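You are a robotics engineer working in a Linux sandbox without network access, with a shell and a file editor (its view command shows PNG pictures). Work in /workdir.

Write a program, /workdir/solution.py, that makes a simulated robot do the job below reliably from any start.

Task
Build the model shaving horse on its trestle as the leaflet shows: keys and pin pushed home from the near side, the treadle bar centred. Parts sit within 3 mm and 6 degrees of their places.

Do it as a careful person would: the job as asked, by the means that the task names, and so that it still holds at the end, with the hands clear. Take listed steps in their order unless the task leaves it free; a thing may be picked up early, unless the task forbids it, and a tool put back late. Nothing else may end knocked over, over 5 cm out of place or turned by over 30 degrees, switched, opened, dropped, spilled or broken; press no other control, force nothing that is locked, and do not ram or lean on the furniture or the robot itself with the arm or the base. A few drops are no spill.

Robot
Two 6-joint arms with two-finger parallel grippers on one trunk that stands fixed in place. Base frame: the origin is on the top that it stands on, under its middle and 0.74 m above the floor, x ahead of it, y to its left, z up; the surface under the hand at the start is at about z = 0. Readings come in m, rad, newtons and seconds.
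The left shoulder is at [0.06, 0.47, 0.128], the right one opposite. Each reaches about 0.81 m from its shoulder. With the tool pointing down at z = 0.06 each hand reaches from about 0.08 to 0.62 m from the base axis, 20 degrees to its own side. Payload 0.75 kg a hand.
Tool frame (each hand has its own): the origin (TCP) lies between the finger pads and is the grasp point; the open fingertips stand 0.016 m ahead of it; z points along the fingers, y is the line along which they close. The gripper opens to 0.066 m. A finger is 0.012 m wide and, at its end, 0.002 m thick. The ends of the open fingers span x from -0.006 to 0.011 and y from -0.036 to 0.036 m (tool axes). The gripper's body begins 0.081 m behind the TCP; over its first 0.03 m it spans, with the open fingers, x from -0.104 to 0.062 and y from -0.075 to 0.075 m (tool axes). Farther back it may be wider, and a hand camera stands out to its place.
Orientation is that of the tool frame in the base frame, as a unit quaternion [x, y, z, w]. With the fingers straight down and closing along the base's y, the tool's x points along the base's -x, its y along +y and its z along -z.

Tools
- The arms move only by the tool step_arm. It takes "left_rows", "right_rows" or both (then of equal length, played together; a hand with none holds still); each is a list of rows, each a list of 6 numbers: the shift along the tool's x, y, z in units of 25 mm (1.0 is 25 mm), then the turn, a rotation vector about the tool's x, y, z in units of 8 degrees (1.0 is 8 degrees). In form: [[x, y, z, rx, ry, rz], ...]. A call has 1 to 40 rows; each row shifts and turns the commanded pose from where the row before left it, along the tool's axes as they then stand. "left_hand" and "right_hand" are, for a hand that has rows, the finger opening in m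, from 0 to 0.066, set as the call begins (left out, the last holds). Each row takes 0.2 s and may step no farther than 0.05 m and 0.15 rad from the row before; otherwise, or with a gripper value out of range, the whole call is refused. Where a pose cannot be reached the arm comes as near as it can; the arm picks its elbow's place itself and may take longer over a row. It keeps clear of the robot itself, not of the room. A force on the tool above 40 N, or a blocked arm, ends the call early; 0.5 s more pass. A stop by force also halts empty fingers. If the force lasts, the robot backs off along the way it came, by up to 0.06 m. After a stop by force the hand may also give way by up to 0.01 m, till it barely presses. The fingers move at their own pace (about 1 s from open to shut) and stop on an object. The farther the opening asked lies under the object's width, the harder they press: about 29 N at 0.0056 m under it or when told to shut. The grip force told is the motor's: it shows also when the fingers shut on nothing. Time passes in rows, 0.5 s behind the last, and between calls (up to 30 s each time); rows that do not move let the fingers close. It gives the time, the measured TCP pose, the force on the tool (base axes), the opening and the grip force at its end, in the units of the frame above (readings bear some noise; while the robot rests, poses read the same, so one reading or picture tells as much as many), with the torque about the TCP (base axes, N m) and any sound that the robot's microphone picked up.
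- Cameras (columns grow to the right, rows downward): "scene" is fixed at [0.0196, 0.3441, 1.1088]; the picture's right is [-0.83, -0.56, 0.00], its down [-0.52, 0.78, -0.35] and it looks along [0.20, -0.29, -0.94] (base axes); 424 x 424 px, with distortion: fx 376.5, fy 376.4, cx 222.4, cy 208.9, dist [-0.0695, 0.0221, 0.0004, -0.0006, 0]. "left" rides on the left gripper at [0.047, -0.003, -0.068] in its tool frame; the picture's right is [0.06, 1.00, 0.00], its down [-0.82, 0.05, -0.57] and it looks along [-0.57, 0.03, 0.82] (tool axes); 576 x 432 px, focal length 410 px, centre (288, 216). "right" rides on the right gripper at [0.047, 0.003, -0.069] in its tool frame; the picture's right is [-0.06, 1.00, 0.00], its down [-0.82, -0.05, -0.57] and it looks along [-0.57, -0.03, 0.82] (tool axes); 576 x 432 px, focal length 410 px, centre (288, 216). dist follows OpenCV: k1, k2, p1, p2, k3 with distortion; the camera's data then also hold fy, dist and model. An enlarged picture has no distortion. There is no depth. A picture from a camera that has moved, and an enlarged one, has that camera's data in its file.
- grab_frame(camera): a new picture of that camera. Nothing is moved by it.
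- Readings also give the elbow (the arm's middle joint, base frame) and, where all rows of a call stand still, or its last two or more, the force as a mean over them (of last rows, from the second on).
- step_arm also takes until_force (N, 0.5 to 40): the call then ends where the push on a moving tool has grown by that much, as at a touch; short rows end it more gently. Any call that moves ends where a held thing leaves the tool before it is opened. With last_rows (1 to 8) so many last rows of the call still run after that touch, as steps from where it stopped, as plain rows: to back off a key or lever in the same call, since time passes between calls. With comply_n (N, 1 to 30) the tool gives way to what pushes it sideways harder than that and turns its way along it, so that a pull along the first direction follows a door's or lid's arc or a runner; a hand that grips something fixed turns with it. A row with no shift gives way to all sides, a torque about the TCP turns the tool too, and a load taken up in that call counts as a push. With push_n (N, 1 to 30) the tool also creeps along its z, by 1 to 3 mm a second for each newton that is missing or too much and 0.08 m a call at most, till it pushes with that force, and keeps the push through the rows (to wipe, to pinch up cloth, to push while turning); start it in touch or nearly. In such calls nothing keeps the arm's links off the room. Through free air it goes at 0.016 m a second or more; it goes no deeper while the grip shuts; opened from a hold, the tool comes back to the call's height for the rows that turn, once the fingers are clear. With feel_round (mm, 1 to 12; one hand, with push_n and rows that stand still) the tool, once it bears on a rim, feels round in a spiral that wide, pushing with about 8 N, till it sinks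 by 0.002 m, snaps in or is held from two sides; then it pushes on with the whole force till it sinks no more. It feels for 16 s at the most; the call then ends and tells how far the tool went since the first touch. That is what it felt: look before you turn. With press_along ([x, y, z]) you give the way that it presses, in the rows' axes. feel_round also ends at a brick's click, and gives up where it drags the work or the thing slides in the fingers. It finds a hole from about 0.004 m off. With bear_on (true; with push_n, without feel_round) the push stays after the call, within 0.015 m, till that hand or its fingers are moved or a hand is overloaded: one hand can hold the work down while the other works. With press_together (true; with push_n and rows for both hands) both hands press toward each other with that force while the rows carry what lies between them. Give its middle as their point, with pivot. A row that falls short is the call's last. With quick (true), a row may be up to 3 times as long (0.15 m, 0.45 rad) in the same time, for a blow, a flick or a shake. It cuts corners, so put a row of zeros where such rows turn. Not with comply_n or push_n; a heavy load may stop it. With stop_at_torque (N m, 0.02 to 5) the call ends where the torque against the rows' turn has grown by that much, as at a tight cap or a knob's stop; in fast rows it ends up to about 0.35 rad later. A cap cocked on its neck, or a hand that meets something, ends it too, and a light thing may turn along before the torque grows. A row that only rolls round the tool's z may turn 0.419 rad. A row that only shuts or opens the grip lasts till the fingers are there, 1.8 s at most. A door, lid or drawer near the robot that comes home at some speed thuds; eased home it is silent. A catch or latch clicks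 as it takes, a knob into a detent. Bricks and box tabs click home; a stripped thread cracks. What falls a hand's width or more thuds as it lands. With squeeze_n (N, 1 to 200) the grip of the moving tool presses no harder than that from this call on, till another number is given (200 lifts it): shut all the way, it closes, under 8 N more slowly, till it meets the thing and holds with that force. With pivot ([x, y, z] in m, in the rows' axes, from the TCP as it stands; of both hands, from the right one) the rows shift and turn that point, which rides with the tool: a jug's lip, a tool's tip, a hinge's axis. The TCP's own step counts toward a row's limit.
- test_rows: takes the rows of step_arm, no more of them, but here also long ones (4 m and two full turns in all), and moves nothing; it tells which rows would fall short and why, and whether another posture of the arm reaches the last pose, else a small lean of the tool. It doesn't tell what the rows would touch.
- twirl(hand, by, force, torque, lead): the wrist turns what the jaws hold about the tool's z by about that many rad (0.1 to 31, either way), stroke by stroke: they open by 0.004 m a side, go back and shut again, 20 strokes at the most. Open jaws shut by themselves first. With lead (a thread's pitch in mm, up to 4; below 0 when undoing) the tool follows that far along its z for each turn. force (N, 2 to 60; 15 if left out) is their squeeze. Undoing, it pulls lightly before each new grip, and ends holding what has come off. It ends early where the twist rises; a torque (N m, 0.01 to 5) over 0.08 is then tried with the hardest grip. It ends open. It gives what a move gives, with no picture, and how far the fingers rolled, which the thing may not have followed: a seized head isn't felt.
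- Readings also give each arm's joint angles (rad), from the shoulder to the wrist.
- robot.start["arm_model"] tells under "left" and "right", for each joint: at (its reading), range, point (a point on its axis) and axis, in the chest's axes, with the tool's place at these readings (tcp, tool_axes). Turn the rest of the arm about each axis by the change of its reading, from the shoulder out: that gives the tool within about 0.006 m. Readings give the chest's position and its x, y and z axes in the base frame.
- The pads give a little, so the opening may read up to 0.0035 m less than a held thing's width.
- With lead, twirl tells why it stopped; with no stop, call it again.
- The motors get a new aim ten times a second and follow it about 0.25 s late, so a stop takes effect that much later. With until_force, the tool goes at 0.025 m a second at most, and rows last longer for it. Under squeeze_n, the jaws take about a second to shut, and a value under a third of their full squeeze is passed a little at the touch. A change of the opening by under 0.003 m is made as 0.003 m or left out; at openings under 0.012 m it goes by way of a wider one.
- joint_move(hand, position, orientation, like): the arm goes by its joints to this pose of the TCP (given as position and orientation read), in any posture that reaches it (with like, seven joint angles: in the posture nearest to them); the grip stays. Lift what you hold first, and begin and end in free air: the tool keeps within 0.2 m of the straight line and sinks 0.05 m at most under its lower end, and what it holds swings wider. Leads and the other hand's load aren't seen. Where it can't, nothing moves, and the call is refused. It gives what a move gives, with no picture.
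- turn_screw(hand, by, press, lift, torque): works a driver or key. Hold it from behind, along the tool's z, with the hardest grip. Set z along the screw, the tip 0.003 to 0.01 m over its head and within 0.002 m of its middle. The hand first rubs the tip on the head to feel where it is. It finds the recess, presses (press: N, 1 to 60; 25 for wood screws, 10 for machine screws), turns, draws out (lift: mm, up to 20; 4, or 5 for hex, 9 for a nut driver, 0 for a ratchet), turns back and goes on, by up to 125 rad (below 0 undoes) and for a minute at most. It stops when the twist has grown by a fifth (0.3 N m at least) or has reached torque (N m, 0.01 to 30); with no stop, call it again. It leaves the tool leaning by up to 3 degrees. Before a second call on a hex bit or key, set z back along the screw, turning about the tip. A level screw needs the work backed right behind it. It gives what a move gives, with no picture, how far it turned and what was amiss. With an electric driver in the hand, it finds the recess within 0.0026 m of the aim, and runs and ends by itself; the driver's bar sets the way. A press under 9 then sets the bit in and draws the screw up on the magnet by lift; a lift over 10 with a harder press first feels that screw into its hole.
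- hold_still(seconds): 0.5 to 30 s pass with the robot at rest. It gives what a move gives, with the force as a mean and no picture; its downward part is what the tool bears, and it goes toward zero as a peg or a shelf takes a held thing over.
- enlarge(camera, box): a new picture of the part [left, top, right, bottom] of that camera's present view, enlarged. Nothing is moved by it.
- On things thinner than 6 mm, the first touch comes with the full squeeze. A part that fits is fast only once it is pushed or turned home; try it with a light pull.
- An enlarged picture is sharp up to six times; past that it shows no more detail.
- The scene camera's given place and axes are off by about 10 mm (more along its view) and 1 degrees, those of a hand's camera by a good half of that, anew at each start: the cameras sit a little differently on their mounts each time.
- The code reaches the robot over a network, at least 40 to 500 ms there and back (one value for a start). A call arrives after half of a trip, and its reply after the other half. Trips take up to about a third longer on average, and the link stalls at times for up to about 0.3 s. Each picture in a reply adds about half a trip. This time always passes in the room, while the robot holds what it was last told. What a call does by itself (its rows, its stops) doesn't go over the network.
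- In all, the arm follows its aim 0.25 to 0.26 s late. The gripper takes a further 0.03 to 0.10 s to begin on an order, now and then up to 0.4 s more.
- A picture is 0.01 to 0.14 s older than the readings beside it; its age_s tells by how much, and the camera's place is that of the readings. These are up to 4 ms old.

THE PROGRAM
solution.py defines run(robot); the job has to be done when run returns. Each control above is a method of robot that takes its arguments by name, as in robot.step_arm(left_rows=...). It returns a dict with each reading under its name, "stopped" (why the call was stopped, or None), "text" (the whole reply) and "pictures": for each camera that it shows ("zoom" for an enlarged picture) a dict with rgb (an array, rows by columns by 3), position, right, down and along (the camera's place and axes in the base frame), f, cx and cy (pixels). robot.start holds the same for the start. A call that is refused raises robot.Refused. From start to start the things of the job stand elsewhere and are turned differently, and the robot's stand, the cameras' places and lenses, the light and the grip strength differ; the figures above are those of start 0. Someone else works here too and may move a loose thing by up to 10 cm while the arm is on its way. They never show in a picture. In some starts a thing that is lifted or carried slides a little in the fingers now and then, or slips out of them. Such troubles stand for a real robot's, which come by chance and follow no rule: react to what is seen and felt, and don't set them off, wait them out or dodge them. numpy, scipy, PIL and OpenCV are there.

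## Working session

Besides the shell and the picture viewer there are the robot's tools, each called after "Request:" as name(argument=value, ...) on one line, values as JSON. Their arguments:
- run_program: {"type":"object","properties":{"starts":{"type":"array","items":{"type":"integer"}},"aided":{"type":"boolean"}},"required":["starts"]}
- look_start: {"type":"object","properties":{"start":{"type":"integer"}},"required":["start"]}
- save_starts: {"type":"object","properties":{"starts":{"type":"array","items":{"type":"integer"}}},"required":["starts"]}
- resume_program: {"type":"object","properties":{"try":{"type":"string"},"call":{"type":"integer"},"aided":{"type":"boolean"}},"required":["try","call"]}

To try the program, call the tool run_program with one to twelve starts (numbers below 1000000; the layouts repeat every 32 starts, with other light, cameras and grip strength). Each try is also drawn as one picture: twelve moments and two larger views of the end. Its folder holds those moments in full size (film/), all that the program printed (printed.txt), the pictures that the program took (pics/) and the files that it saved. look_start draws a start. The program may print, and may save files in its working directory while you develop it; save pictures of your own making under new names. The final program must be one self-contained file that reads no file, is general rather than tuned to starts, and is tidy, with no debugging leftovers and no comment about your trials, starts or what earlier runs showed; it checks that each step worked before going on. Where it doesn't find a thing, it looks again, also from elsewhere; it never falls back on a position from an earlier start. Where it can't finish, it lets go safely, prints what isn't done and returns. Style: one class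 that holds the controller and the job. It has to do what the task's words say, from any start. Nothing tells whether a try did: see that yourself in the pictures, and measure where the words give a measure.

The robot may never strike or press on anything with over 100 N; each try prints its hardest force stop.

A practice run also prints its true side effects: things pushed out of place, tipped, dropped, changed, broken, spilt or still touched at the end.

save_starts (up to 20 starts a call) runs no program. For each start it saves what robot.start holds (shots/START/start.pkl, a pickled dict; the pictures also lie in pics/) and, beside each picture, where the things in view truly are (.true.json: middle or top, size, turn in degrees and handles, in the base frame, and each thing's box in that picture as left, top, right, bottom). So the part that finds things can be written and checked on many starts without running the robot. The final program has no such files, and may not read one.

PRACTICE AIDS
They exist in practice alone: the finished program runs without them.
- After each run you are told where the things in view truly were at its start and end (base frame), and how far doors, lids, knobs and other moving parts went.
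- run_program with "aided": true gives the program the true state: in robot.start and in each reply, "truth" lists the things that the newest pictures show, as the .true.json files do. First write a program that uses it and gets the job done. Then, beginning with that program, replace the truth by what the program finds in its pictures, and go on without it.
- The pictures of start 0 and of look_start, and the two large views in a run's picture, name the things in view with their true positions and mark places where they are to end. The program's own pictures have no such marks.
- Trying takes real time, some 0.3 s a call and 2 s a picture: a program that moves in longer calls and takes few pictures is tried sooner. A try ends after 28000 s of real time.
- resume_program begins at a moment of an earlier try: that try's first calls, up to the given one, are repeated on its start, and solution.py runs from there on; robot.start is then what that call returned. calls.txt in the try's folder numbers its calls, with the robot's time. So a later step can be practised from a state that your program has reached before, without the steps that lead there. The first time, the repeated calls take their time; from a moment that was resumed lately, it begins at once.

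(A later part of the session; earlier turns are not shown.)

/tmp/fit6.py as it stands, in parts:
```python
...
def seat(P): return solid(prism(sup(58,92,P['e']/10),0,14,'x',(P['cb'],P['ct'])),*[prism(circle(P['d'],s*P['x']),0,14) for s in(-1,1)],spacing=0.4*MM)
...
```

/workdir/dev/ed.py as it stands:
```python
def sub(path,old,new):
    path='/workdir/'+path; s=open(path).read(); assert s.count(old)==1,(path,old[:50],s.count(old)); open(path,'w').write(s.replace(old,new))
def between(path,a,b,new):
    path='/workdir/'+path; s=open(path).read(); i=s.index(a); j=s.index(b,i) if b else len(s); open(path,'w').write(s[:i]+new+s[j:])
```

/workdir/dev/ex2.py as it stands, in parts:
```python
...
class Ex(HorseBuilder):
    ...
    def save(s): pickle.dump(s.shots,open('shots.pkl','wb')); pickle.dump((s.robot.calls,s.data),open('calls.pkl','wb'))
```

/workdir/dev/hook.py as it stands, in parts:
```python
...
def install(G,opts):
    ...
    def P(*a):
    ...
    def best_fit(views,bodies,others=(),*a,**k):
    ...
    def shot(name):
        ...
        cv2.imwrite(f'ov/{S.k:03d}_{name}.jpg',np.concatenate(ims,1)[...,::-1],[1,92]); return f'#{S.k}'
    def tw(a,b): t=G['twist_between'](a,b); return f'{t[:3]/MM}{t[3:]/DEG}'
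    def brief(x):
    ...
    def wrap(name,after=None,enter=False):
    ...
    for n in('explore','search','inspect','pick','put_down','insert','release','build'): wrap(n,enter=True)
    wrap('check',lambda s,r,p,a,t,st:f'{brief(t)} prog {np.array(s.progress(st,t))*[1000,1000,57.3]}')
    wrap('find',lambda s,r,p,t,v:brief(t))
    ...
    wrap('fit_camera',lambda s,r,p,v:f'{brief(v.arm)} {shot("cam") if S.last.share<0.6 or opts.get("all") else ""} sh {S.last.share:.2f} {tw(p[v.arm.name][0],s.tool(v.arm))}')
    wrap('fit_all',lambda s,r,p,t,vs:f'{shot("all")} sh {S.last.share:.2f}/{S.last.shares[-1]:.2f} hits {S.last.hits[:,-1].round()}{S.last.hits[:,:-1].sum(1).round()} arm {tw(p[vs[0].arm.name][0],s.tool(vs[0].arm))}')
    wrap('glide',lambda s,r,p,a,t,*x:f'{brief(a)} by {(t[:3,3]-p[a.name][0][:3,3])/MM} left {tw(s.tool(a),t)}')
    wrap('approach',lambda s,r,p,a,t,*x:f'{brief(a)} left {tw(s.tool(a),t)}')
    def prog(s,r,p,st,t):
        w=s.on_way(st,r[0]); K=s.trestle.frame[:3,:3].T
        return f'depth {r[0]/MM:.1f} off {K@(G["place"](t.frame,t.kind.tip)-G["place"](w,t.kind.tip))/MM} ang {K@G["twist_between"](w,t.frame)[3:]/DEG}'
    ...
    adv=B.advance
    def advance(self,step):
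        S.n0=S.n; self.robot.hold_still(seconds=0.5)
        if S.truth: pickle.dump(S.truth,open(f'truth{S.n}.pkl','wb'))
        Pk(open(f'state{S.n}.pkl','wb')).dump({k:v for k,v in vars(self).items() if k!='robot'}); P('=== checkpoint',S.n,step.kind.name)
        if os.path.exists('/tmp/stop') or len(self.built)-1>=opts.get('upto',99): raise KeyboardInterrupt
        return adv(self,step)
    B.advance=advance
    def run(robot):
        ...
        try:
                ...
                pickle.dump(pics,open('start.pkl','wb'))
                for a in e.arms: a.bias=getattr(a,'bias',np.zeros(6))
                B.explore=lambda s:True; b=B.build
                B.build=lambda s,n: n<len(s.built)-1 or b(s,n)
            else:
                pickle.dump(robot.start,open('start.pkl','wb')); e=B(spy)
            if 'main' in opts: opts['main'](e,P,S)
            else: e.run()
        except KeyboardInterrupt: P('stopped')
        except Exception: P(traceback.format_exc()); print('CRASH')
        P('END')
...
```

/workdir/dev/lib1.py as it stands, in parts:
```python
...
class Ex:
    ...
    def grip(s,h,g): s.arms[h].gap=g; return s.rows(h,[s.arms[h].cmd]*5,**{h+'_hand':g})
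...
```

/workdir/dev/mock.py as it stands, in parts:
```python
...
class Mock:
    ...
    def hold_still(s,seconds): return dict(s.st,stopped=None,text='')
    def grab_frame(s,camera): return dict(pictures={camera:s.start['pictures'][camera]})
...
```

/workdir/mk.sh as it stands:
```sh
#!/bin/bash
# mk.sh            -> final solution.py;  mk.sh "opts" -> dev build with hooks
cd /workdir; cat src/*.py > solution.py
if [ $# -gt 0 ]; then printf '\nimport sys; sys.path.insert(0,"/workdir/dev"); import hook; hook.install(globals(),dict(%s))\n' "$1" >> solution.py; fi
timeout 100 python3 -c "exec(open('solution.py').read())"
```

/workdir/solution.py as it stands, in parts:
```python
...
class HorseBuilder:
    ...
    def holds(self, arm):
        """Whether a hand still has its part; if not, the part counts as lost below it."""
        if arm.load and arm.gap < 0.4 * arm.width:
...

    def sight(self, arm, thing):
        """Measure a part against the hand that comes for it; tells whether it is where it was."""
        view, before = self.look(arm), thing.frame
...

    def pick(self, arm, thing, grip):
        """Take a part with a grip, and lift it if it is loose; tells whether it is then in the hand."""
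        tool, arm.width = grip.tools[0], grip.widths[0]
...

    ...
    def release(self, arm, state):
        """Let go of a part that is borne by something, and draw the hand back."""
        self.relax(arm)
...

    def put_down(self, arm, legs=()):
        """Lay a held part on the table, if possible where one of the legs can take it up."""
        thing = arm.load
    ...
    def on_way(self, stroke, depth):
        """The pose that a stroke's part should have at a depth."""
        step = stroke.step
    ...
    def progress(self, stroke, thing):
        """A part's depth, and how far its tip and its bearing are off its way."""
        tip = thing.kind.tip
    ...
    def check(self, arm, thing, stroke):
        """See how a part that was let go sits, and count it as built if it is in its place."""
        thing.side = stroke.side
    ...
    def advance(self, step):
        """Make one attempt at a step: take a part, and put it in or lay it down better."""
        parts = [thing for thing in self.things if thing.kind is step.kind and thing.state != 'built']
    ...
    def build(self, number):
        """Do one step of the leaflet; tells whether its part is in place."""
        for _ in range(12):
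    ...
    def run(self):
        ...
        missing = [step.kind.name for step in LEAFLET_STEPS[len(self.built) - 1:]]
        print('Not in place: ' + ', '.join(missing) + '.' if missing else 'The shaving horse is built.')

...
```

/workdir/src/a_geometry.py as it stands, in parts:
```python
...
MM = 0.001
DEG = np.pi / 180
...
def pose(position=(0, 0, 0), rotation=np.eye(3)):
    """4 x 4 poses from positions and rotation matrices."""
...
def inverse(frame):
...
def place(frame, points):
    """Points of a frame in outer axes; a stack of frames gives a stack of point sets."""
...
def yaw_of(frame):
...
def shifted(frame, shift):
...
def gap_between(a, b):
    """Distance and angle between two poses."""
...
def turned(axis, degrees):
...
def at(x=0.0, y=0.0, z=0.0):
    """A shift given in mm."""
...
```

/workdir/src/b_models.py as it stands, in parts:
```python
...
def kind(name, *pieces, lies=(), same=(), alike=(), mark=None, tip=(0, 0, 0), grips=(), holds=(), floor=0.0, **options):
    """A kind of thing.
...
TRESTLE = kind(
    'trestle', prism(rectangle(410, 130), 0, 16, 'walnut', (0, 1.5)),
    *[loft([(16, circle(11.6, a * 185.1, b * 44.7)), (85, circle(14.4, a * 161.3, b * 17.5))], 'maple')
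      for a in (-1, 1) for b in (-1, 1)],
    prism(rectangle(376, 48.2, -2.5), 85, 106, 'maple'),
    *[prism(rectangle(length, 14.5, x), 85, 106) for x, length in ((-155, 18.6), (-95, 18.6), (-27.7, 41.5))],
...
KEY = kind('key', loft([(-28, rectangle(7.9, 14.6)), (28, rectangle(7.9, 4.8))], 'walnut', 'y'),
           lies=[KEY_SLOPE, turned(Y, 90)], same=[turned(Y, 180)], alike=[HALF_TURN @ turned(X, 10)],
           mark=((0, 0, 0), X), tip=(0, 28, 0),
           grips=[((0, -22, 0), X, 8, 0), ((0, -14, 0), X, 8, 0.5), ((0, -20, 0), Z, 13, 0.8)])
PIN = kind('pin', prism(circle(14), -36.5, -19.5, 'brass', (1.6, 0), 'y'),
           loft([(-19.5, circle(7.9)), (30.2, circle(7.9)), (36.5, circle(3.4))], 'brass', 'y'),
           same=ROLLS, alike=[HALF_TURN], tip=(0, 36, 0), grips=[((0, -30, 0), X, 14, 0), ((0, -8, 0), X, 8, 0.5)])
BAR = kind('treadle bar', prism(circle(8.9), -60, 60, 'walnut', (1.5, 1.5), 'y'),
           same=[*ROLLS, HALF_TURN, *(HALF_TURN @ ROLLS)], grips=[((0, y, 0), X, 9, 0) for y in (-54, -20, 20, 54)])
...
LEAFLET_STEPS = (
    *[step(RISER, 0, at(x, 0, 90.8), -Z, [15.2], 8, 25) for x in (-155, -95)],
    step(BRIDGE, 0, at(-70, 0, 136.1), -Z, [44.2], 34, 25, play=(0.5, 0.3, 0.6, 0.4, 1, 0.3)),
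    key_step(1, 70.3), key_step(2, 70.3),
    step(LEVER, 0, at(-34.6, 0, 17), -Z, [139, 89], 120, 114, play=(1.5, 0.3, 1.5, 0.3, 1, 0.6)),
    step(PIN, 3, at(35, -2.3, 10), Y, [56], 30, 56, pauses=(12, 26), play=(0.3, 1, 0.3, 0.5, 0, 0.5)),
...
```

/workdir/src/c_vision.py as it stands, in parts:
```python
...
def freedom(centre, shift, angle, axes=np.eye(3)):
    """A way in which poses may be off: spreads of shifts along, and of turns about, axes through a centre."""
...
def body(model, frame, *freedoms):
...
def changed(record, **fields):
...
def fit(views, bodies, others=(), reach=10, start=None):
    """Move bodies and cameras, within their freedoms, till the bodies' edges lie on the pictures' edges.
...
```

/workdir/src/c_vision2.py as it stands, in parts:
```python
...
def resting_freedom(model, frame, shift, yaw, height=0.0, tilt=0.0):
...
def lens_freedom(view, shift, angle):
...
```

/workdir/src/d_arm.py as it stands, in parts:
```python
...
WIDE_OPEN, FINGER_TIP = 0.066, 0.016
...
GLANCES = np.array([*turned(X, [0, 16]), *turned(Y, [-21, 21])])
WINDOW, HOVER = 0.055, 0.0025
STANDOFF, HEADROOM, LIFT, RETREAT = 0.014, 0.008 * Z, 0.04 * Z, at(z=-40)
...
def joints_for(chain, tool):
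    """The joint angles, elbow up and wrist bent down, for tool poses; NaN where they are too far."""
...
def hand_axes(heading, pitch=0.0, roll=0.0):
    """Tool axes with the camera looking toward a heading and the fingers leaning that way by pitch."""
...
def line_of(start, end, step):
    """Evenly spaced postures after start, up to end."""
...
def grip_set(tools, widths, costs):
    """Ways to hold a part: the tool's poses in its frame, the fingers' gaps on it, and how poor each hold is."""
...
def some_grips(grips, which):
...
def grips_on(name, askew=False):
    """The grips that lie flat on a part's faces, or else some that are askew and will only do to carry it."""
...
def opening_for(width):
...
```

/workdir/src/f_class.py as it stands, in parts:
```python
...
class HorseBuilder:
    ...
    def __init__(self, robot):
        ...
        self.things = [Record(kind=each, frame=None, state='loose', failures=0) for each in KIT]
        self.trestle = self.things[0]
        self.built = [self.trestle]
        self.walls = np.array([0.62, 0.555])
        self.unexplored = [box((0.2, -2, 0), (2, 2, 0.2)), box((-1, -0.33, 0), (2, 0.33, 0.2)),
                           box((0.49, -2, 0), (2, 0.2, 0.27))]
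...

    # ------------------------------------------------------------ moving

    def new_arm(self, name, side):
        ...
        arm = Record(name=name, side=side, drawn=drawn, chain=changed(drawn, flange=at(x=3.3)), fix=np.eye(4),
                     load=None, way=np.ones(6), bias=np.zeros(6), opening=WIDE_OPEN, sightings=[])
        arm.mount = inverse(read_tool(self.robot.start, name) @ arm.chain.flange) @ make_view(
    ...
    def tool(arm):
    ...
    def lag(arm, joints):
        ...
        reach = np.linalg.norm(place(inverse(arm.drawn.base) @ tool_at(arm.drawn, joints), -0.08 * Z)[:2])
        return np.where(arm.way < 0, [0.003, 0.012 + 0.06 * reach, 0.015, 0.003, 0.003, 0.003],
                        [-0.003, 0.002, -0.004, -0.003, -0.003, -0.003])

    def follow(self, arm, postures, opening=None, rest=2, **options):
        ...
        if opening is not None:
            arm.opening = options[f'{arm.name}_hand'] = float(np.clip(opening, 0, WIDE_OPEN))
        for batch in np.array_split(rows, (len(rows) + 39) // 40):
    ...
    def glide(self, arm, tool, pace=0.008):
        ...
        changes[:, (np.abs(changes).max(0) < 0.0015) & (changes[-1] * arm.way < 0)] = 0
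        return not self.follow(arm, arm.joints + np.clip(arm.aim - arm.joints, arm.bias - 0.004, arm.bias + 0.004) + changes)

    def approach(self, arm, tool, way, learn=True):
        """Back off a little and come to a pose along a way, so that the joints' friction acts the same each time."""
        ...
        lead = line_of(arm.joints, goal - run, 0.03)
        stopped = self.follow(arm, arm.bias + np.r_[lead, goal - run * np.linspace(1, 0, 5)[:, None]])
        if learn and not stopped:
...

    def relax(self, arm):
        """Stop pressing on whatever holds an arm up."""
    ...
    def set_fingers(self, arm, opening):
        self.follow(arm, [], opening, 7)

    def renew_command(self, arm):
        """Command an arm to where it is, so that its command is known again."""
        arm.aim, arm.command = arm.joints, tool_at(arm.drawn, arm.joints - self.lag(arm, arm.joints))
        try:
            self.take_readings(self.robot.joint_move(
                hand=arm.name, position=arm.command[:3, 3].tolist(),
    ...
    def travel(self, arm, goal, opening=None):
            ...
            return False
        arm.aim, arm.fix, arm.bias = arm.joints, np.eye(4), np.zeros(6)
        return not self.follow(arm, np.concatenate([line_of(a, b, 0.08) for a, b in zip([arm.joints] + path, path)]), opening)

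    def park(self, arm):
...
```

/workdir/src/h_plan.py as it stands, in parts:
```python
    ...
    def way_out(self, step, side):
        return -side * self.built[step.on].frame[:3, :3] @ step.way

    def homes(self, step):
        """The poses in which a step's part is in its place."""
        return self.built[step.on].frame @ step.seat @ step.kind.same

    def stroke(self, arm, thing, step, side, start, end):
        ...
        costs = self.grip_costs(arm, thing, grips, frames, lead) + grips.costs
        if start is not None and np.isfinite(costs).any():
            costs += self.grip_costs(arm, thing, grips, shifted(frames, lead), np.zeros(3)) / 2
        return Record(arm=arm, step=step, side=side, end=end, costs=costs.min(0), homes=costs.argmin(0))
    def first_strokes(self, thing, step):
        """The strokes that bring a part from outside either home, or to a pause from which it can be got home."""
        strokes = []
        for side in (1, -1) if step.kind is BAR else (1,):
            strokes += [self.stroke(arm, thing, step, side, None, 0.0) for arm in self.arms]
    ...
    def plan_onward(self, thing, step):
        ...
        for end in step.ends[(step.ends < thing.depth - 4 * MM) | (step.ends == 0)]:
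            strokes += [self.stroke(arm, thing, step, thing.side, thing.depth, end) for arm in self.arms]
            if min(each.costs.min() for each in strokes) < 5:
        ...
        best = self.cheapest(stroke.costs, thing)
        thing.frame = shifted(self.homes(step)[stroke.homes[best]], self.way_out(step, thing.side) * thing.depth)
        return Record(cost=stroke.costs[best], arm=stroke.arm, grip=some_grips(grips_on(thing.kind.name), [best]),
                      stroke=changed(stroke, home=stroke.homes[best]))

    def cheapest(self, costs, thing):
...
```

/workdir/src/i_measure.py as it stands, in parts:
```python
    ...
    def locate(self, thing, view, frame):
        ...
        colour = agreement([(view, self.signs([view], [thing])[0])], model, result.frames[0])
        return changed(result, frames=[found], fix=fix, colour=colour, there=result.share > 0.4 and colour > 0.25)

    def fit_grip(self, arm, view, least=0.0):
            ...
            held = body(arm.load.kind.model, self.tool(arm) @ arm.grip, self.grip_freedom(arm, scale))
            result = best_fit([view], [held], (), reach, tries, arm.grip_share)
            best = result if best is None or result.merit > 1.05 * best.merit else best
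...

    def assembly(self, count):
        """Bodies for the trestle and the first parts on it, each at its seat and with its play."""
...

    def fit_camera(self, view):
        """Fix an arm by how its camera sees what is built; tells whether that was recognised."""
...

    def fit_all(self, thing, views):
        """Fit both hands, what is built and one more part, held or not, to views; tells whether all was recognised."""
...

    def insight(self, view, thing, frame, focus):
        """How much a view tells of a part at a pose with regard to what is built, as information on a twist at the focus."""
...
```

```bash
cd /workdir && cp -r src /tmp/src_ctx6 && cat > /tmp/e.py <<'EOF'
import sys; sys.path.insert(0,'/workdir/dev')
from ed import *
# ---- slack
sub('src/f_class.py',"load=None, way=np.ones(6), bias=np.zeros(6), opening=WIDE_OPEN, sightings=[])","load=None, way=np.ones(6), slack=np.zeros((2, 6)))")
sub('src/f_class.py','''        return np.where(arm.way < 0, [0.003, 0.012 + 0.06 * reach, 0.015, 0.003, 0.003, 0.003],
                        [-0.003, 0.002, -0.004, -0.003, -0.003, -0.003])
''','''        return np.where(arm.way < 0, *arm.slack + [[0.003, 0.012 + 0.06 * reach, 0.015, 0.003, 0.003, 0.003],
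                                                   [-0.003, 0.002, -0.004, -0.003, -0.003, -0.003]])

    @staticmethod
    def learn_lag(arm):
        """Take what an arm in free air lacks of its aim as a lesson about its joints' friction."""
        miss = np.clip(arm.joints - arm.aim, -0.02, 0.02)
        miss *= np.clip(np.abs(miss) / 0.006, 0.5, 0.9)
        arm.slack = np.clip(arm.slack + miss * [arm.way < 0, arm.way > 0], -0.03, 0.03)
        arm.aim = arm.aim + miss
''')
sub('src/f_class.py',"            arm.opening = options[f'{arm.name}_hand'] =","            options[f'{arm.name}_hand'] =")
sub('src/f_class.py',"np.clip(arm.aim - arm.joints, arm.bias - 0.004, arm.bias + 0.004)","np.clip(arm.aim - arm.joints, -0.004, 0.004)")
between('src/f_class.py',"        stopped = self.follow(arm, arm.bias + np.r_","    def relax(",'''        stopped = self.follow(arm, np.r_[lead, goal - run * np.linspace(1, 0, 5)[:, None]])
        if free and not stopped:
            self.learn_lag(arm)
        return not stopped

    def settle(self, arm, tool, way, within=1.5 * MM):
        """Come to a pose in free air along a way, and again if the joints' friction leaves too much over."""
        going = self.glide(arm, tool)
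        if going:
            self.learn_lag(arm)
        for _ in range(4):
            if going and gap_between(self.tool(arm), tool)[0] > within:
                going = self.approach(arm, tool, way)
        return going

''')
sub('src/f_class.py',"def approach(self, arm, tool, way, learn=True):","def approach(self, arm, tool, way, free=True):")
sub('src/f_class.py','''        self.follow(arm, [], opening, 7)
''','''        self.follow(arm, [], opening, 7)

    def squeeze(self, arm, force):
        """Shut the fingers, gently till they touch and then with a force; tells whether they bear on something."""
        stopped = self.follow(arm, [], 0.0, 9, squeeze_n=7) or self.follow(arm, [], 0.0, 3, squeeze_n=force)
        return not stopped and arm.gap > 3 * MM
''')
sub('src/f_class.py','''        arm.aim, arm.fix, arm.bias = arm.joints, np.eye(4), np.zeros(6)
        return not self.follow(arm, np.concatenate([line_of(a, b, 0.08) for a, b in zip([arm.joints] + path, path)]), opening)
''','''        arm.aim, arm.fix = arm.joints, np.eye(4)
        if self.follow(arm, np.concatenate([line_of(a, b, 0.08) for a, b in zip([arm.joints] + path, path)]), opening):
            return False
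        self.learn_lag(arm)
        return True
''')
# ---- parts by step
sub('src/f_class.py','''        self.trestle = self.things[0]
        self.built = [self.trestle]
''','''        self.trestle = self.things[0]
        self.trestle.state = 'built'
        self.parts = [self.trestle] + [None] * len(LEAFLET_STEPS)
''')
sub('src/f_class.py','''    # ------------------------------------------------------------ moving
''','''    @property
    def built(self):
        return [part for part in self.parts if part and part.state == 'built']

    # ------------------------------------------------------------ moving
''')
sub('src/h_plan.py',"-side * self.built[step.on].frame","-side * self.parts[step.on].frame")
sub('src/h_plan.py',"return self.built[step.on].frame @ step.seat","return self.parts[step.on].frame @ step.seat")
sub('src/h_plan.py','''        if start is not None and np.isfinite(costs).any():
''','''        if start is None:
            eyes = (frames[:, None] @ grips.tools @ arm.mount)[..., :3, 3] - place(frames, thing.kind.tip[None])
            costs += 4 * (eyes @ out < 0.04)
        elif np.isfinite(costs).any():
''')
sub('src/h_plan.py',"self.stroke(arm, thing, step, thing.side, thing.depth, end)","self.stroke(arm, thing, step, side, thing.depth, end)")
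sub('src/h_plan.py','''        strokes = []
        for end in step.ends[''','''        strokes, side = [], thing.stroke.side
        for end in step.ends[''')
sub('src/h_plan.py','''        thing.frame = shifted(self.homes(step)[stroke.homes[best]], self.way_out(step, thing.side) * thing.depth)
        return Record(cost=stroke.costs[best], arm=stroke.arm, grip=some_grips(grips_on(thing.kind.name), [best]),
                      stroke=changed(stroke, home=stroke.homes[best]))
''','''        thing.stroke = changed(stroke, home=stroke.homes[best])
        thing.frame = self.on_way(thing.stroke, thing.depth)
        return Record(cost=stroke.costs[best], arm=stroke.arm, grip=some_grips(grips_on(thing.kind.name), [best]),
                      stroke=thing.stroke)
''')
# ---- measuring
sub('src/i_measure.py',"there=result.share > 0.4 and colour > 0.25)","there=colour > (-0.2 if result.share > 0.7 else 0.25) and result.share > 0.4)")
sub('src/i_measure.py',"result = best_fit([view], [held], (), reach, tries, arm.grip_share)","result = best_fit([view], [held], self.solids([arm.load]), reach, tries, arm.grip_share)")
between('src/i_measure.py',"    def assembly(self","    def fit_camera(",'''    def assembly(self):
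        """Bodies for the trestle and the parts that are built, each at its seat and with its play."""
        frame = self.trestle.frame
        bodies = {0: body(TRESTLE.model, frame, resting_freedom(TRESTLE.model, frame, 1 * MM, 0.3 * DEG))}
        for number, step in enumerate(LEAFLET_STEPS, 1):
            if any(part is self.parts[number] for part in self.built):
                parent = bodies[step.on]
                frame = parent.frame @ step.seat
                play = freedom(place(frame, step.kind.model.middle), step.play[:3], step.play[3:], parent.frame[:3, :3])
                bodies[number] = body(step.kind.model, frame, *parent.freedoms, play)
        return list(bodies.values())

''')
between('src/i_measure.py',"    def fit_all(self","    def insight(",'''    def fit_all(self, thing, views, trust=1.0):
        """Fit the hands, what is built and a part that is held or in its hole to views; tells whether all was recognised."""
        views = [changed(self.anew(view), freedoms=[self.arm_freedom(view.arm, 0.7)]) for view in views]
        bodies, holder = self.assembly(), next((view for view in views if view.arm.load), None)
        if holder:
            arm = holder.arm
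            bodies.append(body(thing.kind.model, self.tool(arm) @ arm.grip, *holder.freedoms, self.grip_freedom(arm, 0.6 / trust)))
        result = best_fit(views, bodies, self.solids(self.built + [thing] * bool(holder)), 6, 3, 0.6)
        if min(result.share, result.shares[-1] if holder else 1) < 0.4:
            return False
        for view, fitted in zip(views, result.views):
            view.arm.fix = fitted.frame @ inverse(view.frame) @ view.arm.fix
        for each, frame in zip([*self.built, thing], result.frames):
            each.frame = frame
        if holder:
            arm.grip = inverse(self.tool(arm)) @ thing.frame
        return bool(holder) or self.find_depth(thing, [self.anew(view) for view in views])

    def find_depth(self, thing, views):
        """Slide a part along its hole, to where views show it; tells whether they do."""
        step, others = thing.stroke.step, self.solids([thing])
        axes, play = self.parts[step.on].frame[:3, :3], np.maximum(2 * step.play, np.r_[step.way ** 2 * 2 * MM, 0, 0, 0])
        views = [changed(view, freedoms=[lens_freedom(view, 0.2 * MM, 0.05 * DEG)]) for view in views]
        best = None
        for depths in (thing.depth + np.arange(-4, 5, 2) * MM, np.arange(-6 * MM, step.borne + 12 * MM, 2.5 * MM)):
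            for depth in depths:
                frame = self.on_way(thing.stroke, depth, 0.0)
                loose = freedom(place(frame, step.kind.model.middle), play[:3], play[3:], axes)
                result = fit(views, [body(step.kind.model, frame, loose)], others, 7)
                best = result if best is None or result.merit > best.merit else best
            if best.share > 0.7:
                break
        if best.share > 0.4:
            thing.frame = best.frames[0]
            thing.depth = self.progress(thing)[0]
        return best.share > 0.4

    def measure(self, thing, views, trust=1.0):
        """Measure a part against what is built; tells whether all was recognised."""
        for view in views:
            if view.arm.load:
                self.fit_grip(view.arm, view, 1.8 * MM)
            if gap_between(view.arm.fix, np.eye(4))[0] == 0:
                self.fit_camera(view)
        return self.fit_all(thing, views, trust) or (all([self.fit_camera(view) for view in views]) and self.fit_all(thing, views))

    def both_views(self, arm, focus):
        """The view from the hand at work, and a close one from the hand that looks on."""
        return [self.look(arm), self.look(self.other(arm), focus, WINDOW)]

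    def examine(self, thing):
        """Measure a part in its hole from where it is seen well; tells whether it is there."""
        middle, out = place(thing.frame, thing.kind.model.middle), self.way_out(thing.stroke.step, 1)
        middle = middle + out * max(0.0, 20 * MM * (thing.kind is PIN))
        first = self.nearest_arm(middle)
        for arm, swings in ((first, (1.0, -1.0)), (self.other(first), (1.0, -1.0)), (first, (0.0,))):
            self.park(self.other(arm))
            side = yaw_of(self.trestle.frame) + np.pi / 2 - self.heading(arm, middle)
            if (self.watch(arm, middle, (20 if thing.kind is BAR else 50) * DEG, 0.24, np.add(swings, side), subject=thing)
                    and self.measure(thing, [self.look(arm, middle, thing.kind.model.radius + 35 * MM)])):
                return True
        return False

''')
EOF
python3 /tmp/e.py && cat > src/j_work.py <<'EOF'

    # ------------------------------------------------------------ handling parts

    def holds(self, arm):
        """Whether a hand still has its part; if not, the part counts as lost below it."""
        if arm.load and arm.gap < 0.4 * arm.width:
            arm.load.frame, arm.load.state = self.tool(arm) @ arm.grip, 'lost'
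            arm.load = None
            self.set_fingers(arm, opening_for(arm.width))
        return bool(arm.load)

    def sight(self, arm, thing):
        """Measure a part against the hand that comes for it; tells whether it is where it was."""
        view, before = self.look(arm), thing.frame
        if thing.state == 'started':
            return self.measure(thing, [view])
        result = self.locate(thing, view, thing.frame)
        if result.there:
            thing.frame, arm.fix = result.frames[0], result.fix @ arm.fix
        else:
            thing.state = 'lost'
        return result.there and gap_between(before, thing.frame)[0] < 12 * MM

    def reach_for(self, arm, thing, anchor, tool, opening):
        """Bring open fingers round a part, to a pose in the frame of an anchor; tells whether they are there."""
        self.park(self.other(arm))
        if not (self.travel(arm, joints_for(arm.chain, anchor.frame @ tool @ RETREAT), opening) and self.sight(arm, thing)):
            return False
        way = (anchor.frame @ tool)[:3, 2]
        if (self.settle(arm, anchor.frame @ tool @ at(z=-25), way, 2.5 * MM) and self.glide(arm, anchor.frame @ tool @ at(z=-4))
                and self.sight(arm, thing) and self.settle(arm, anchor.frame @ tool, way)):
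            return True
        self.withdraw(arm)
        return False

    def pick(self, arm, thing, grip):
        """Take a part with a grip, and lift it if it is loose; tells whether it is then in the hand."""
        tool, arm.width = grip.tools[0], grip.widths[0]
        if not self.reach_for(arm, thing, thing, tool, opening_for(arm.width)):
            return False
        if not (self.squeeze(arm, 200) and -5 * MM < arm.gap - arm.width < 4 * MM):
            self.set_fingers(arm, opening_for(arm.width))
            self.withdraw(arm)
            return False
        arm.grip = inverse(self.tool(arm)) @ thing.frame
        arm.grip = shifted(arm.grip, -place(arm.grip, tool[:3, 3])[1] * Y)
        arm.load, arm.grip_share, loose, thing.state = thing, 0.7, thing.state == 'loose', 'held'
        if loose:
            self.glide(arm, shifted(self.tool(arm), LIFT))
        if self.holds(arm):
            self.fit_grip(arm, self.look(arm))
        return self.holds(arm)

    def withdraw(self, arm):
        self.relax(arm)
        self.glide(arm, self.tool(arm) @ RETREAT)

    def release(self, arm, state):
        """Let go of a part that is borne by something, and draw the hand back."""
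        self.relax(arm)
        arm.load.frame, arm.load.state = self.tool(arm) @ arm.grip, state
        arm.load = None
        self.set_fingers(arm, opening_for(arm.width))
        self.withdraw(arm)

    def put_down(self, arm, legs=()):
        """Lay a held part on the table, if possible where one of the legs can take it up."""
        thing = arm.load
        held = (arm, grip_set([inverse(arm.grip)], [arm.width], [0.0]))
        self.park(self.other(arm))
        for _ in range(3):
            spots, grips = self.free_spots(thing), grips_on(thing.kind.name)
            for choices in ([[leg] for leg in legs], [[(each, grips)] for each in self.arms], [[]]):
                cost, spot, _ = min([(np.inf, None, None)] + [self.best_spot(thing, spots, [held, *more]) for more in choices],
                                    key=lambda result: result[0])
                if np.isfinite(cost):
                    break
            if spot is not None and self.travel(arm, joints_for(arm.chain, shifted(spot, LIFT) @ inverse(arm.grip))):
                if self.holds(arm):
                    self.fit_grip(arm, self.look(arm))
                    self.settle(arm, shifted(spot, 10 * MM * Z) @ inverse(arm.grip), -Z, 2.5 * MM)
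                    self.glide(arm, shifted(spot, -5 * MM * Z) @ inverse(arm.grip), 3 * MM)
                if self.holds(arm):
                    self.release(arm, 'loose')
                    thing.frame = pose(np.r_[thing.frame[:2, 3], spot[2, 3]], spot[:3, :3])
            if not self.holds(arm):
                return

    # ------------------------------------------------------------ fitting parts

    def on_way(self, stroke, depth, rise=1.0):
        """The pose that a stroke's part should have at a depth."""
        step = stroke.step
        rise = rise * step.rise * np.clip(depth / step.gates[0], 0, 1) * Z
        return shifted(self.homes(step)[stroke.home], self.way_out(step, stroke.side) * depth + rise)

    def progress(self, thing):
        """A part's depth, and how far its tip and its bearing are off its way."""
        tip, stroke = thing.kind.tip, thing.stroke
        depth = (place(thing.frame, tip) - place(self.on_way(stroke, 0), tip)) @ self.way_out(stroke.step, stroke.side)
        wanted = self.on_way(stroke, depth)
        return depth, np.linalg.norm(place(thing.frame, tip) - place(wanted, tip)), gap_between(thing.frame, wanted)[1]

    def line_up(self, arm, depth):
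        """Bring the free arm to watch, and the held part before its hole; gives the point watched, or None."""
        thing, stroke, step = arm.load, arm.load.stroke, arm.load.stroke.step
        focus = place(self.homes(step)[0], thing.kind.tip) + self.way_out(step, stroke.side) * step.watched
        if depth is None:
            first = [shifted(self.on_way(stroke, step.gates[0] + STANDOFF), HEADROOM), self.on_way(stroke, step.gates[0] + HOVER)]
            self.park(arm)
        else:
            first = [self.on_way(stroke, depth)] * 2
        ready = (self.look_on(arm, thing, focus, np.array([*first, self.on_way(stroke, stroke.end)]))
                 and self.fit_camera(self.look(self.other(arm), focus, WINDOW))
                 and (depth is not None or self.travel(arm, joints_for(arm.chain, first[0] @ inverse(arm.grip)))))
        return focus if ready else None

    def insert(self, arm, focus):
        """Work the held part along its way to its stroke's end, measuring it after each move; tells whether it got there."""
        thing, stroke, step = arm.load, arm.load.stroke, arm.load.stroke.step
        way, level = -self.way_out(step, stroke.side), step.way[2] == 0
        stride, beyond = (9 * MM, 1.5 * MM) if level else (15 * MM, 4 * MM)
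        seated = stroke.end == 0 and thing.kind not in (BAR, KEY)
        within = step.home if seated else (0.8 if thing.kind is BAR and not stroke.end else 3) * MM
        tolerance, stalls, start, goal = 0.7 * MM, 0, np.inf, np.inf
        for turns in range(50):
            if stalls > 5 or not (self.holds(arm) and self.measure(thing, self.both_views(arm, focus), 1 + 2 * (turns > 1))):
                return False
            depth, astray, askew = self.progress(thing)
            if (goal < 0 and depth < within) if seated else abs(depth - stroke.end) < within:
                return True
            stalled = depth > max(goal, stroke.end) + 0.55 * np.clip(start - goal, 0, 6 * MM) if goal < np.inf else False
            stalls, start, goal = stalls + stalled, depth, np.inf
            gate = step.gates[depth > step.gates - (3 if stalled else 2) * MM].max(initial=-np.inf)
            if depth > gate + 25 * MM > 0:
                going = self.glide(arm, self.on_way(stroke, max(gate + 12 * MM, depth - 30 * MM)) @ inverse(arm.grip))
            elif gate > 0 and (stalled or depth > gate + 2 * HOVER or astray + 0.02 * askew > tolerance):
                tolerance += 0.07 * MM
                going = not stalled or self.glide(arm, shifted(self.tool(arm), -way * (gate + HOVER - depth)))
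                going = going and self.approach(arm, self.on_way(stroke, gate + HOVER) @ inverse(arm.grip), way)
            elif gate > 0:
                tolerance, goal = 0.7 * MM, gate - (5 if level else 7) * MM
                going = self.glide(arm, shifted(self.tool(arm), way * (depth - goal)), 3 * MM)
            elif stalled or depth < stroke.end:
                going = self.approach(arm, self.on_way(stroke, max(depth + 1 * MM, stroke.end)) @ inverse(arm.grip), way, False)
            else:
                goal = max(depth - stride, -beyond * (1 + stalls / 2) if seated else stroke.end + 1 * MM * (thing.kind is KEY))
                going = self.glide(arm, self.on_way(stroke, goal) @ inverse(arm.grip), 3 * MM)
            stalls += 2 * (not going)
        return False

    def carry_out(self, arm, depth):
        """Insert the held part, let it go and measure it; if it will not go in, lay it down again."""
        thing, stroke, step = arm.load, arm.load.stroke, arm.load.stroke.step
        for _ in range(2):
            focus = self.line_up(arm, depth)
            arrived = focus is not None and self.insert(arm, focus)
            if not self.holds(arm):
                return
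            thing.frame, thing.failures = self.tool(arm) @ arm.grip, thing.failures + (not arrived)
            thing.depth, astray, _ = self.progress(thing)
            if arrived or (astray < 20 * MM and thing.depth < step.borne):
                self.release(arm, 'started')
                return self.check(thing, self.both_views(arm, place(thing.frame, thing.kind.tip)), thing.kind is not KEY)
            if astray < 20 * MM and thing.depth < step.gates[0] + STANDOFF:
                self.glide(arm, shifted(self.tool(arm), self.way_out(step, stroke.side) * (step.gates[0] + STANDOFF - thing.depth)))
            depth = None
        self.put_down(arm)

    def pinch(self, key):
        """Press a key home with one finger on its head and one behind its tenon; tells whether there is room for that."""
        tenon = self.parts[key.stroke.step.on]
        middle = pose((0, -9 * MM, key.stroke.step.seat[2, 3] + 5.6 * MM))
        tools = [middle @ turned(Y, lean) @ pose(rotation=hand_axes(heading)) @ pose(-FINGER_TIP * Z)
                 for lean in np.arange(-24, 25, 4) for heading in (0, np.pi)]
        grips = grip_set(tools, [WIDE_OPEN] * len(tools), np.zeros(len(tools)))
        costs = np.array([self.grip_costs(arm, key, grips, tenon.frame[None], np.zeros(3))[0] for arm in self.arms])
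        hand, best = np.unravel_index(self.cheapest(costs.ravel(), key), costs.shape)
        if not np.isfinite(costs.min()):
            return False
        arm = self.arms[hand]
        if self.reach_for(arm, key, tenon, tools[best], WIDE_OPEN):
            pressed = self.squeeze(arm, PINCH_FORCE)
            key.depth = np.clip(arm.gap - 31 * MM, 0, key.depth)
            self.set_fingers(arm, arm.gap + 20 * MM)
            self.withdraw(arm)
            self.check(key, [self.look(arm)], pressed)
        key.failures += key.state != 'built'
        return True

    def check(self, part, views, finished=True):
        """See how a part that was let go sits, and count it as built if it is in its place."""
        if not ((views and self.measure(part, views)) or self.examine(part)):
            part.state = 'lost'
            return
        depth, astray, askew = self.progress(part)
        if finished and abs(depth) < part.stroke.step.home + 0.5 * MM and astray < 2.5 * MM and askew < 5 * DEG:
            part.state = 'built'

    # ------------------------------------------------------------ the job

    def advance(self, number):
        """Make one attempt at a step: take a part, and put it in or lay it down better."""
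        step, thing = LEAFLET_STEPS[number - 1], self.parts[number]
        if thing and thing.state == 'started':
            if thing.kind is KEY and thing.depth < 11 * MM and self.pinch(thing):
                return
            depth, plan = thing.depth, self.plan_onward(thing, step)
        else:
            parts = [thing for thing in self.things if thing.kind is step.kind and thing.state in ('loose', 'lost')]
            for thing in parts:
                if thing.state == 'lost':
                    self.search(thing)
            known = [thing for thing in parts if thing.frame is not None] or [thing for thing in parts[:1] if self.search(thing)]
            if not known:
                return
            strokes, depth = self.first_strokes(known[0], step), None
            thing = known[0] if len(known) == 1 else min(known, key=lambda each: self.plan(each, strokes).cost + 3 * each.failures)
            self.parts[number] = thing
            if not self.inspect(thing):
                thing.state = 'lost'
                return
            plan = self.plan(thing, strokes)
        if not (np.isfinite(plan.cost) and self.pick(plan.arm, thing, plan.grip)):
            thing.failures += 1
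        elif plan.stroke:
            thing.stroke = plan.stroke
            self.carry_out(plan.arm, depth)
        else:
            self.put_down(plan.arm, self.finishing_legs(thing, strokes))

    def in_place(self, number):
        return self.parts[number] is not None and self.parts[number].state == 'built'

    def build(self, number):
        """Do one step of the leaflet; tells whether its part is in place."""
        for _ in range(12):
            if self.in_place(number) or any(arm.load for arm in self.arms):
                break
            self.advance(number)
        return self.in_place(number)

    def run(self):
        numbers = range(1, len(self.parts))
        if self.explore():
            all(self.build(number) for number in numbers)
        for arm in self.arms:
            if arm.load:
                self.put_down(arm)
            self.park(arm)
        missing = [LEAFLET_STEPS[number - 1].kind.name for number in numbers if not self.in_place(number)]
        print('Not in place: ' + ', '.join(missing) + '.' if missing else 'The shaving horse is built.')


def run(robot):
    HorseBuilder(robot).run()
EOF
python3 - <<'EOF'
import sys; sys.path.insert(0,'/workdir/dev')
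from ed import *
sub('src/d_arm.py',"WINDOW, HOVER = 0.055, 0.0025","WINDOW, HOVER, PINCH_FORCE = 0.055, 0.0025, 25")
sub('src/j_work.py',"thing.kind not in (BAR, KEY)","thing.kind is not BAR and thing.kind is not KEY")
# hook
sub('dev/hook.py',"wrap('check',lambda s,r,p,a,t,st:f'{brief(t)} prog {np.array(s.progress(st,t))*[1000,1000,57.3]}')","""wrap('check',lambda s,r,p,t,*a:f'{brief(t)} depth {t.depth/MM:.1f}')
    for n in('pinch','examine'): wrap(n,enter=True)
    wrap('squeeze',lambda s,r,p,a,f:f'gap {a.gap/MM:.1f}')
    wrap('find_depth',lambda s,r,p,t,vs:f'{fshot(s,t,vs)} depth {t.depth/MM:.1f}')""")
sub('dev/hook.py',"    def tw(a,b):","""    def fshot(s,t,vs):
        o=s.solids([t]); r=G['fit'](vs,[G['body'](t.kind.model,t.frame,G['freedom'](t.frame[:3,3],1e-5,1e-5))],o,2)
        S.last=r; S.args=(vs,[G['body'](t.kind.model,t.frame)],o); return shot('dep')+f' sh {r.share:.2f} hits {r.hits[:,0].round()}'
    def tw(a,b):""")
sub('dev/hook.py',"def prog(s,r,p,st,t):\n        w=s.on_way(st,r[0])","def prog(s,r,p,t):\n        w=s.on_way(t.stroke,r[0])")
sub('dev/hook.py',"""wrap('fit_all',lambda s,r,p,t,vs:f'{shot("all")} sh""","""wrap('fit_all',lambda s,r,p,t,vs,*a:None if t.state!='held' and r else f'{shot("all")} sh""")
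sub('dev/hook.py',"def advance(self,step):\n","def advance(self,number):\n        step=G['LEAFLET_STEPS'][number-1]\n")
sub('dev/hook.py',"return adv(self,step)","return adv(self,number)")
sub('dev/hook.py',"len(self.built)-1>=opts.get('upto',99)","number>opts.get('upto',99)")
between('dev/hook.py',"                for a in e.arms: a.bias","            else:\n                pickle.dump(robot.start",'''                B.explore=lambda s:True
                for a in e.arms: a.slack=getattr(a,'slack',np.zeros((2,6)))
                if 'built' in vars(e):
                    old=vars(e).pop('built'); e.trestle.state='built'; e.parts=old+[None]*(13-len(old))
                    for t in old[1:]: t.stroke=G['Record'](side=1,home=0,end=0.0); t.depth=0.0
                for t,st in zip(e.parts[1:],G['LEAFLET_STEPS']):
                    if t is not None and getattr(t,'stroke',None): t.stroke.step=st
''')
EOF
cat > dev/exp2.py <<'EOF'
import numpy as np,pickle,cv2
def main(e,P,S):
    globals().update({k:v for k,v in S.G.items() if k not in('main',)})
    def truth(tag):
        e.robot.grab_frame(camera='scene'); e.robot.hold_still(seconds=0.5); pickle.dump(S.truth,open(f'truth{S.n}.pkl','wb')); P('truth',tag,S.n)
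    for force in (10,200):
      S.G['PINCH_FORCE']=force
      for n in (4,5):
        k=e.parts[n]; k.state='started'
        if force==10: e.examine(k)
        e.pinch(k); k.state='built'; truth((n,force))
    # leaflet
    L,R=e.arms; F=e.things[1].frame
    for arm,xs in ((L,(-0.12,0.0)),(R,(0.0,0.12))):
        e.park(e.other(arm))
        for x in xs:
            p=place(F,[x,0,0.13]); 
            if e.watch(arm,p,20*DEG,0.3): e.look(arm); P('leaflet',S.n)
        e.park(arm)
EOF
./mk.sh "state='/workdir/runs/024_start3/state625.pkl',n0=625,main=__import__('exp2').main"
```

```text
(no output)
```

Request:
resume_program(try="024_start3", call=625, aided=true)

```text
start 3: the program ran to its end; ended at 1431 s after 81 calls; force stops 1, the hardest at 41 N; side effects: none; picture: runs/025_start3/film.png
truly, at the start (base frame, m): model trestle middle [0.342, 0.025, 0.064], turned -84.0 degrees; cherry riser middle [0.474, 0.131, 0.045], turned 76.0 degrees; cherry riser middle [0.615, 0.489, 0.045], turned -120.0 degrees; slotted bridge middle [0.362, 0.381, 0.01], turned -96.0 degrees; walnut horse head middle [0.466, -0.236, 0.011], turned 19.0 degrees; brass pivot pin middle [0.346, -0.236, 0.016], turned -91.0 degrees; walnut treadle bar middle [0.348, -0.278, 0.016], turned -91.0 degrees; tapered walnut key middle [0.347, -0.32, 0.017], turned -91.0 degrees; tapered walnut key middle [0.187, -0.346, 0.005], turned 54.0 degrees; tapered walnut key middle [0.455, -0.497, 0.005], turned 89.0 degrees; cherry seat board middle [0.454, -0.371, 0.007], turned -137.0 degrees; green leather seat pad middle [0.232, 0.323, 0.008], turned -16.0 degrees; pin rest middle [0.347, -0.32, 0.007], turned -91.0 degrees; leaflet middle [0.637,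 -0.144, 0.133], turned -91.0 degrees; slotted block middle [0.447, 0.37, 0.012], turned -90.0 degrees
truly, at the end (base frame, m): model trestle middle [0.343, 0.025, 0.064], turned -84.0 degrees; cherry riser middle [0.327, 0.179, 0.136], turned -84.0 degrees; cherry riser middle [0.333, 0.119, 0.136], turned -84.0 degrees; slotted bridge middle [0.336, 0.095, 0.147], turned -84.0 degrees; maple lever middle [0.447, 0.31, 0.105], turned -90.0 degrees; walnut horse head middle [0.466, -0.236, 0.011], turned 19.0 degrees; brass pivot pin middle [0.346, -0.236, 0.016], turned -91.0 degrees; walnut treadle bar middle [0.348, -0.278, 0.016], turned -91.0 degrees; tapered walnut key middle [0.328, 0.179, 0.162], turned -83.0 degrees; tapered walnut key middle [0.336, 0.119, 0.162], turned -84.0 degrees; tapered walnut key middle [0.521, 0.487, 0.005], turned 157.0 degrees; cherry seat board middle [0.456, -0.433, 0.007], turned -127.0 degrees; green leather seat pad middle [0.232, 0.323, 0.008], turned -16.0 degrees; pin rest middle [0.347, -0.32, 0.007], turned -91.0 degrees; slotted block middle [0.447, 0.37, 0.012], turned -90.0 degrees; paint carton middle [0.319, -0.655, 0.01], turned -86.0 degrees
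truly, parts that move: tan card box inner wall turns from 90 (shut) to 0 (open) degrees: -0 at the start, -0 to -0 on the way, -0 at the end; tan card box wall top turns from 90 (shut) to 0 (open) degrees: -0 at the start, -0 to -0 on the way, -0 at the end; tan card box left front ear turns from 90 (shut) to 0 (open) degrees: -0 at the start, -0 to -0 on the way, -0 at the end
```

```bash
cd /workdir && ./lg 025 0 9999 | cut -c1-170; ./tr 025; ls runs/025_start3/pics | grep png | tail -22 | tr '\n' ' '
```

```text
625 > examine key:started@[32.6 17.9 16.1]
628 fit_camera L sh 0.76 [-1.2 -0.4 -1.8][-0.3 0.3 0.1] 
628 depth 10.1 off [0.3 0. 0.1] ang [0.3 0.5 1.1] 
628 find_depth #1 sh 0.93 [45.] depth 10.1 
628 < examine 
628 > pinch key:started@[31.6 17.6 16.2]
631 fit_camera L sh 0.76 [-2.5 -0.6 -1.1][-0.4 -0.3 0.1] 
631 depth 10.8 off [-0.4 -0. 0.3] ang [1.2 2.2 1.4] 
631 find_depth #2 sh 0.88 [59.] depth 10.8 
632 glide L by [6.3 1.6 -18.6] left [-2.3 -4.2 -0.][-0.3 0.3 -0.3] 
633 approach L left [-1. -0.7 0.7][-0.1 0.1 0.3] 
634 glide L by [-0.9 -0.7 -20.3] left [-0.3 -0.1 1.][-0.1 -0.1 -0.6] 
635 depth 10.8 off [-0.6 -0. 0.9] ang [1.3 1.4 1.6] 
635 find_depth #3 sh 0.87 [83.] depth 10.8 
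636 glide L by [-0.6 -0.1 -2.5] left [1. 0.5 -1.6][0.3 0.1 -0.6] 
637 approach L left [0.2 -0.6 -0.8][-0. 0. 0.1] 
639 squeeze gap 33.9 
642 glide L by [0.1 -0.1 40.] left [1.4 -0.4 -2.1][0.1 0. 0.1] 
643 depth 2.3 off [0. 0. -0.5] ang [0.3 0.6 0.6] 
643 find_depth #4 sh 0.87 [60.] depth 2.3 
643 depth 2.3 off [0. 0. -0.5] ang [0.3 0.6 0.6] 
643 check key:built@[32.4 17.8 16.1] depth 2.3 
643 < pinch (12s)
645 truth (4, 10) 645
645 > examine key:started@[33.2 11.9 16.1]
648 fit_camera L sh 0.81 [-0.9 -2.1 -0.4][-0. 0.1 0.3] 
648 depth 1.0 off [0.1 -0. -0.2] ang [-0.9 1.6 0.3] 
648 find_depth #5 sh 0.87 [54.] depth 1.0 
648 < examine 
648 > pinch key:started@[33.2 11.9 16.1]
651 fit_camera L sh 0.77 [-0.8 -1.6 -1.4][-0.3 0.2 0.3] 
651 depth 1.3 off [0.8 0. -1.2] ang [0.1 0.7 0.1] 
651 find_depth #6 sh 0.88 [61.] depth 1.3 
652 glide L by [1.6 2.3 -10.] left [-1.2 1.4 3.4][0.1 -0.2 0.3] 
653 approach L left [0.4 -0.1 0.8][0.1 -0.3 -0.] 
654 glide L by [0.4 0.1 -20.2] left [-1.3 -1.4 0.4][-0.1 -0. -0.1] 
655 depth 1.5 off [0.9 0. -1.3] ang [0.3 1.4 0.3] 
655 find_depth #7 sh 0.89 [79.] depth 1.5 
656 glide L by [-1. -1.5 -4.] left [-0.6 -0.3 -0.4][0.2 -0.2 -0.1] 
658 squeeze gap 31.5 
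661 glide L by [0.1 -0.3 40.] left [0.2 -0. -3.3][0.2 0.1 0.] 
662 depth 0.3 off [0.7 0. -1.1] ang [-0.1 0.8 0.] 
662 find_depth #8 sh 0.88 [61.] depth 0.3 
662 depth 0.3 off [0.7 0. -1.1] ang [-0.1 0.8 0.] 
662 check key:built@[33.3 11.8 16.] depth 0.3 
662 < pinch (12s)
664 truth (5, 10) 664
664 > pinch key:started@[32.6 17.9 16.1]
667 fit_camera L sh 0.79 [-1.8 -1.8 -1.4][-0.2 0.1 0.2] 
667 depth 2.7 off [0.2 0. -0.7] ang [0.3 1. 0.6] 
667 find_depth #9 sh 0.88 [60.] depth 2.7 
668 glide L by [1.9 2.5 -13.8] left [0.4 -0.9 0.6][0.1 -0. -0.1] 
669 glide L by [0.5 -0.7 -20.4] left [-0.8 -0. -1.9][0.4 0.3 -0.1] 
670 depth 2.8 off [-0.2 -0. 0.3] ang [1.6 1.8 1.1] 
670 find_depth #10 sh 0.89 [79.] depth 2.8 
671 glide L by [-0.7 -0.6 -6.7] left [0.3 -0.7 -0.7][-0.2 0. -0.1] 
673 squeeze gap 32.3 
676 glide L by [0. -0.1 40.] left [-0.4 0.4 -4.][0.2 0.1 0.4] 
677 depth 1.2 off [0.3 0. -0.7] ang [0.2 1.2 0.2] 
677 find_depth #11 sh 0.85 [58.] depth 1.2 
677 depth 1.2 off [0.3 0. -0.7] ang [0.2 1.2 0.2] 
677 check key:built@[32.5 17.8 16.] depth 1.2 
677 < pinch (10s)
679 truth (4, 200) 679
679 > pinch key:started@[33.2 11.9 16.1]
682 fit_camera L sh 0.81 [-1.1 -1.6 -1.7][-0.3 0.1 0.2] 
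682 depth 1.0 off [0.9 0. -1.2] ang [-0.3 1.2 -0.6] 
682 find_depth #12 sh 0.88 [60.] depth 1.0 
683 glide L by [1. 2.6 -13.9] left [0. 0.5 -0.3][0. 0.2 0.] 
684 glide L by [0.1 0.6 -21.3] left [-0.4 -0.5 0.5][0.2 0.1 -0.2] 
685 depth 1.1 off [0.8 0. -0.5] ang [0.9 0.6 0.1] 
685 find_depth #13 sh 0.89 [72.] depth 1.1 
686 glide L by [-0.1 -0.9 -4.4] left [-1. -0.4 0.3][-0. -0.1 -0.2] 
688 squeeze gap 31.7 
691 glide L by [0.3 -0.4 40.] left [-0.2 -1.3 -1.2][-0.2 -0. 0.2] 
692 depth 0.6 off [0.9 0. -1.2] ang [-0.2 0.8 -0.2] 
692 find_depth #14 sh 0.86 [60.] depth 0.6 
692 depth 0.6 off [0.9 0. -1.2] ang [-0.2 0.8 -0.2] 
692 check key:built@[33.3 11.8 16.] depth 0.6 
692 < pinch (9s)
694 truth (5, 200) 694
697 leaflet 697
699 leaflet 699
703 leaflet 703
705 leaflet 705
706 END
645 [343.  25.] -84.0 riser[-155  0 136]0/0 riser[-95 -0 136]-1/0 bridge[-70  0 147]0/0 key[-155  1 162]0/5 key[-94  2 162]0/5
664 [343.  25.] -84.0 riser[-155  0 136]0/0 riser[-95 -0 136]0/0 bridge[-70  0 147]0/0 key[-155  1 162]1/5 key[-94  3 162]0/5
679 [343.  25.] -84.0 riser[-155  0 136]0/0 riser[-95 -0 136]-1/0 bridge[-70  0 147]0/0 key[-155  2 162]0/5 key[-94  2 162]0/5
694 [343.  25.] -84.0 riser[-155  0 136]0/0 riser[-95 -0 136]0/0 bridge[-70  0 147]0/0 key[-155  1 162]1/5 key[-94  3 162]0/5
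684_zoom.png 687_left.png 691_left.png 699_left.png 700_scene.png 704_zoom.png 707_left.png 711_left.png 718_left.png 719_scene.png 723_left.png 726_left.png 733_left.png 734_scene.png 738_left.png 741_left.png 748_left.png 749_scene.png 753_left.png 755_left.png 759_right.png 761_right.png 
```

```bash
cd /workdir && python3 - <<'EOF'
from PIL import Image
ims=[Image.open(f'runs/025_start3/pics/{n}.png').convert('RGB') for n in ('753_left','755_left','759_right','761_right','687_left','691_left')]
W,H=576,432
m=Image.new('RGB',(W*3,H*2))
for i,im in enumerate(ims): m.paste(im.resize((W,H)),((i%3)*W,(i//3)*H))
m.save('/tmp/m.png')
EOF
```

```text
(no output)
```

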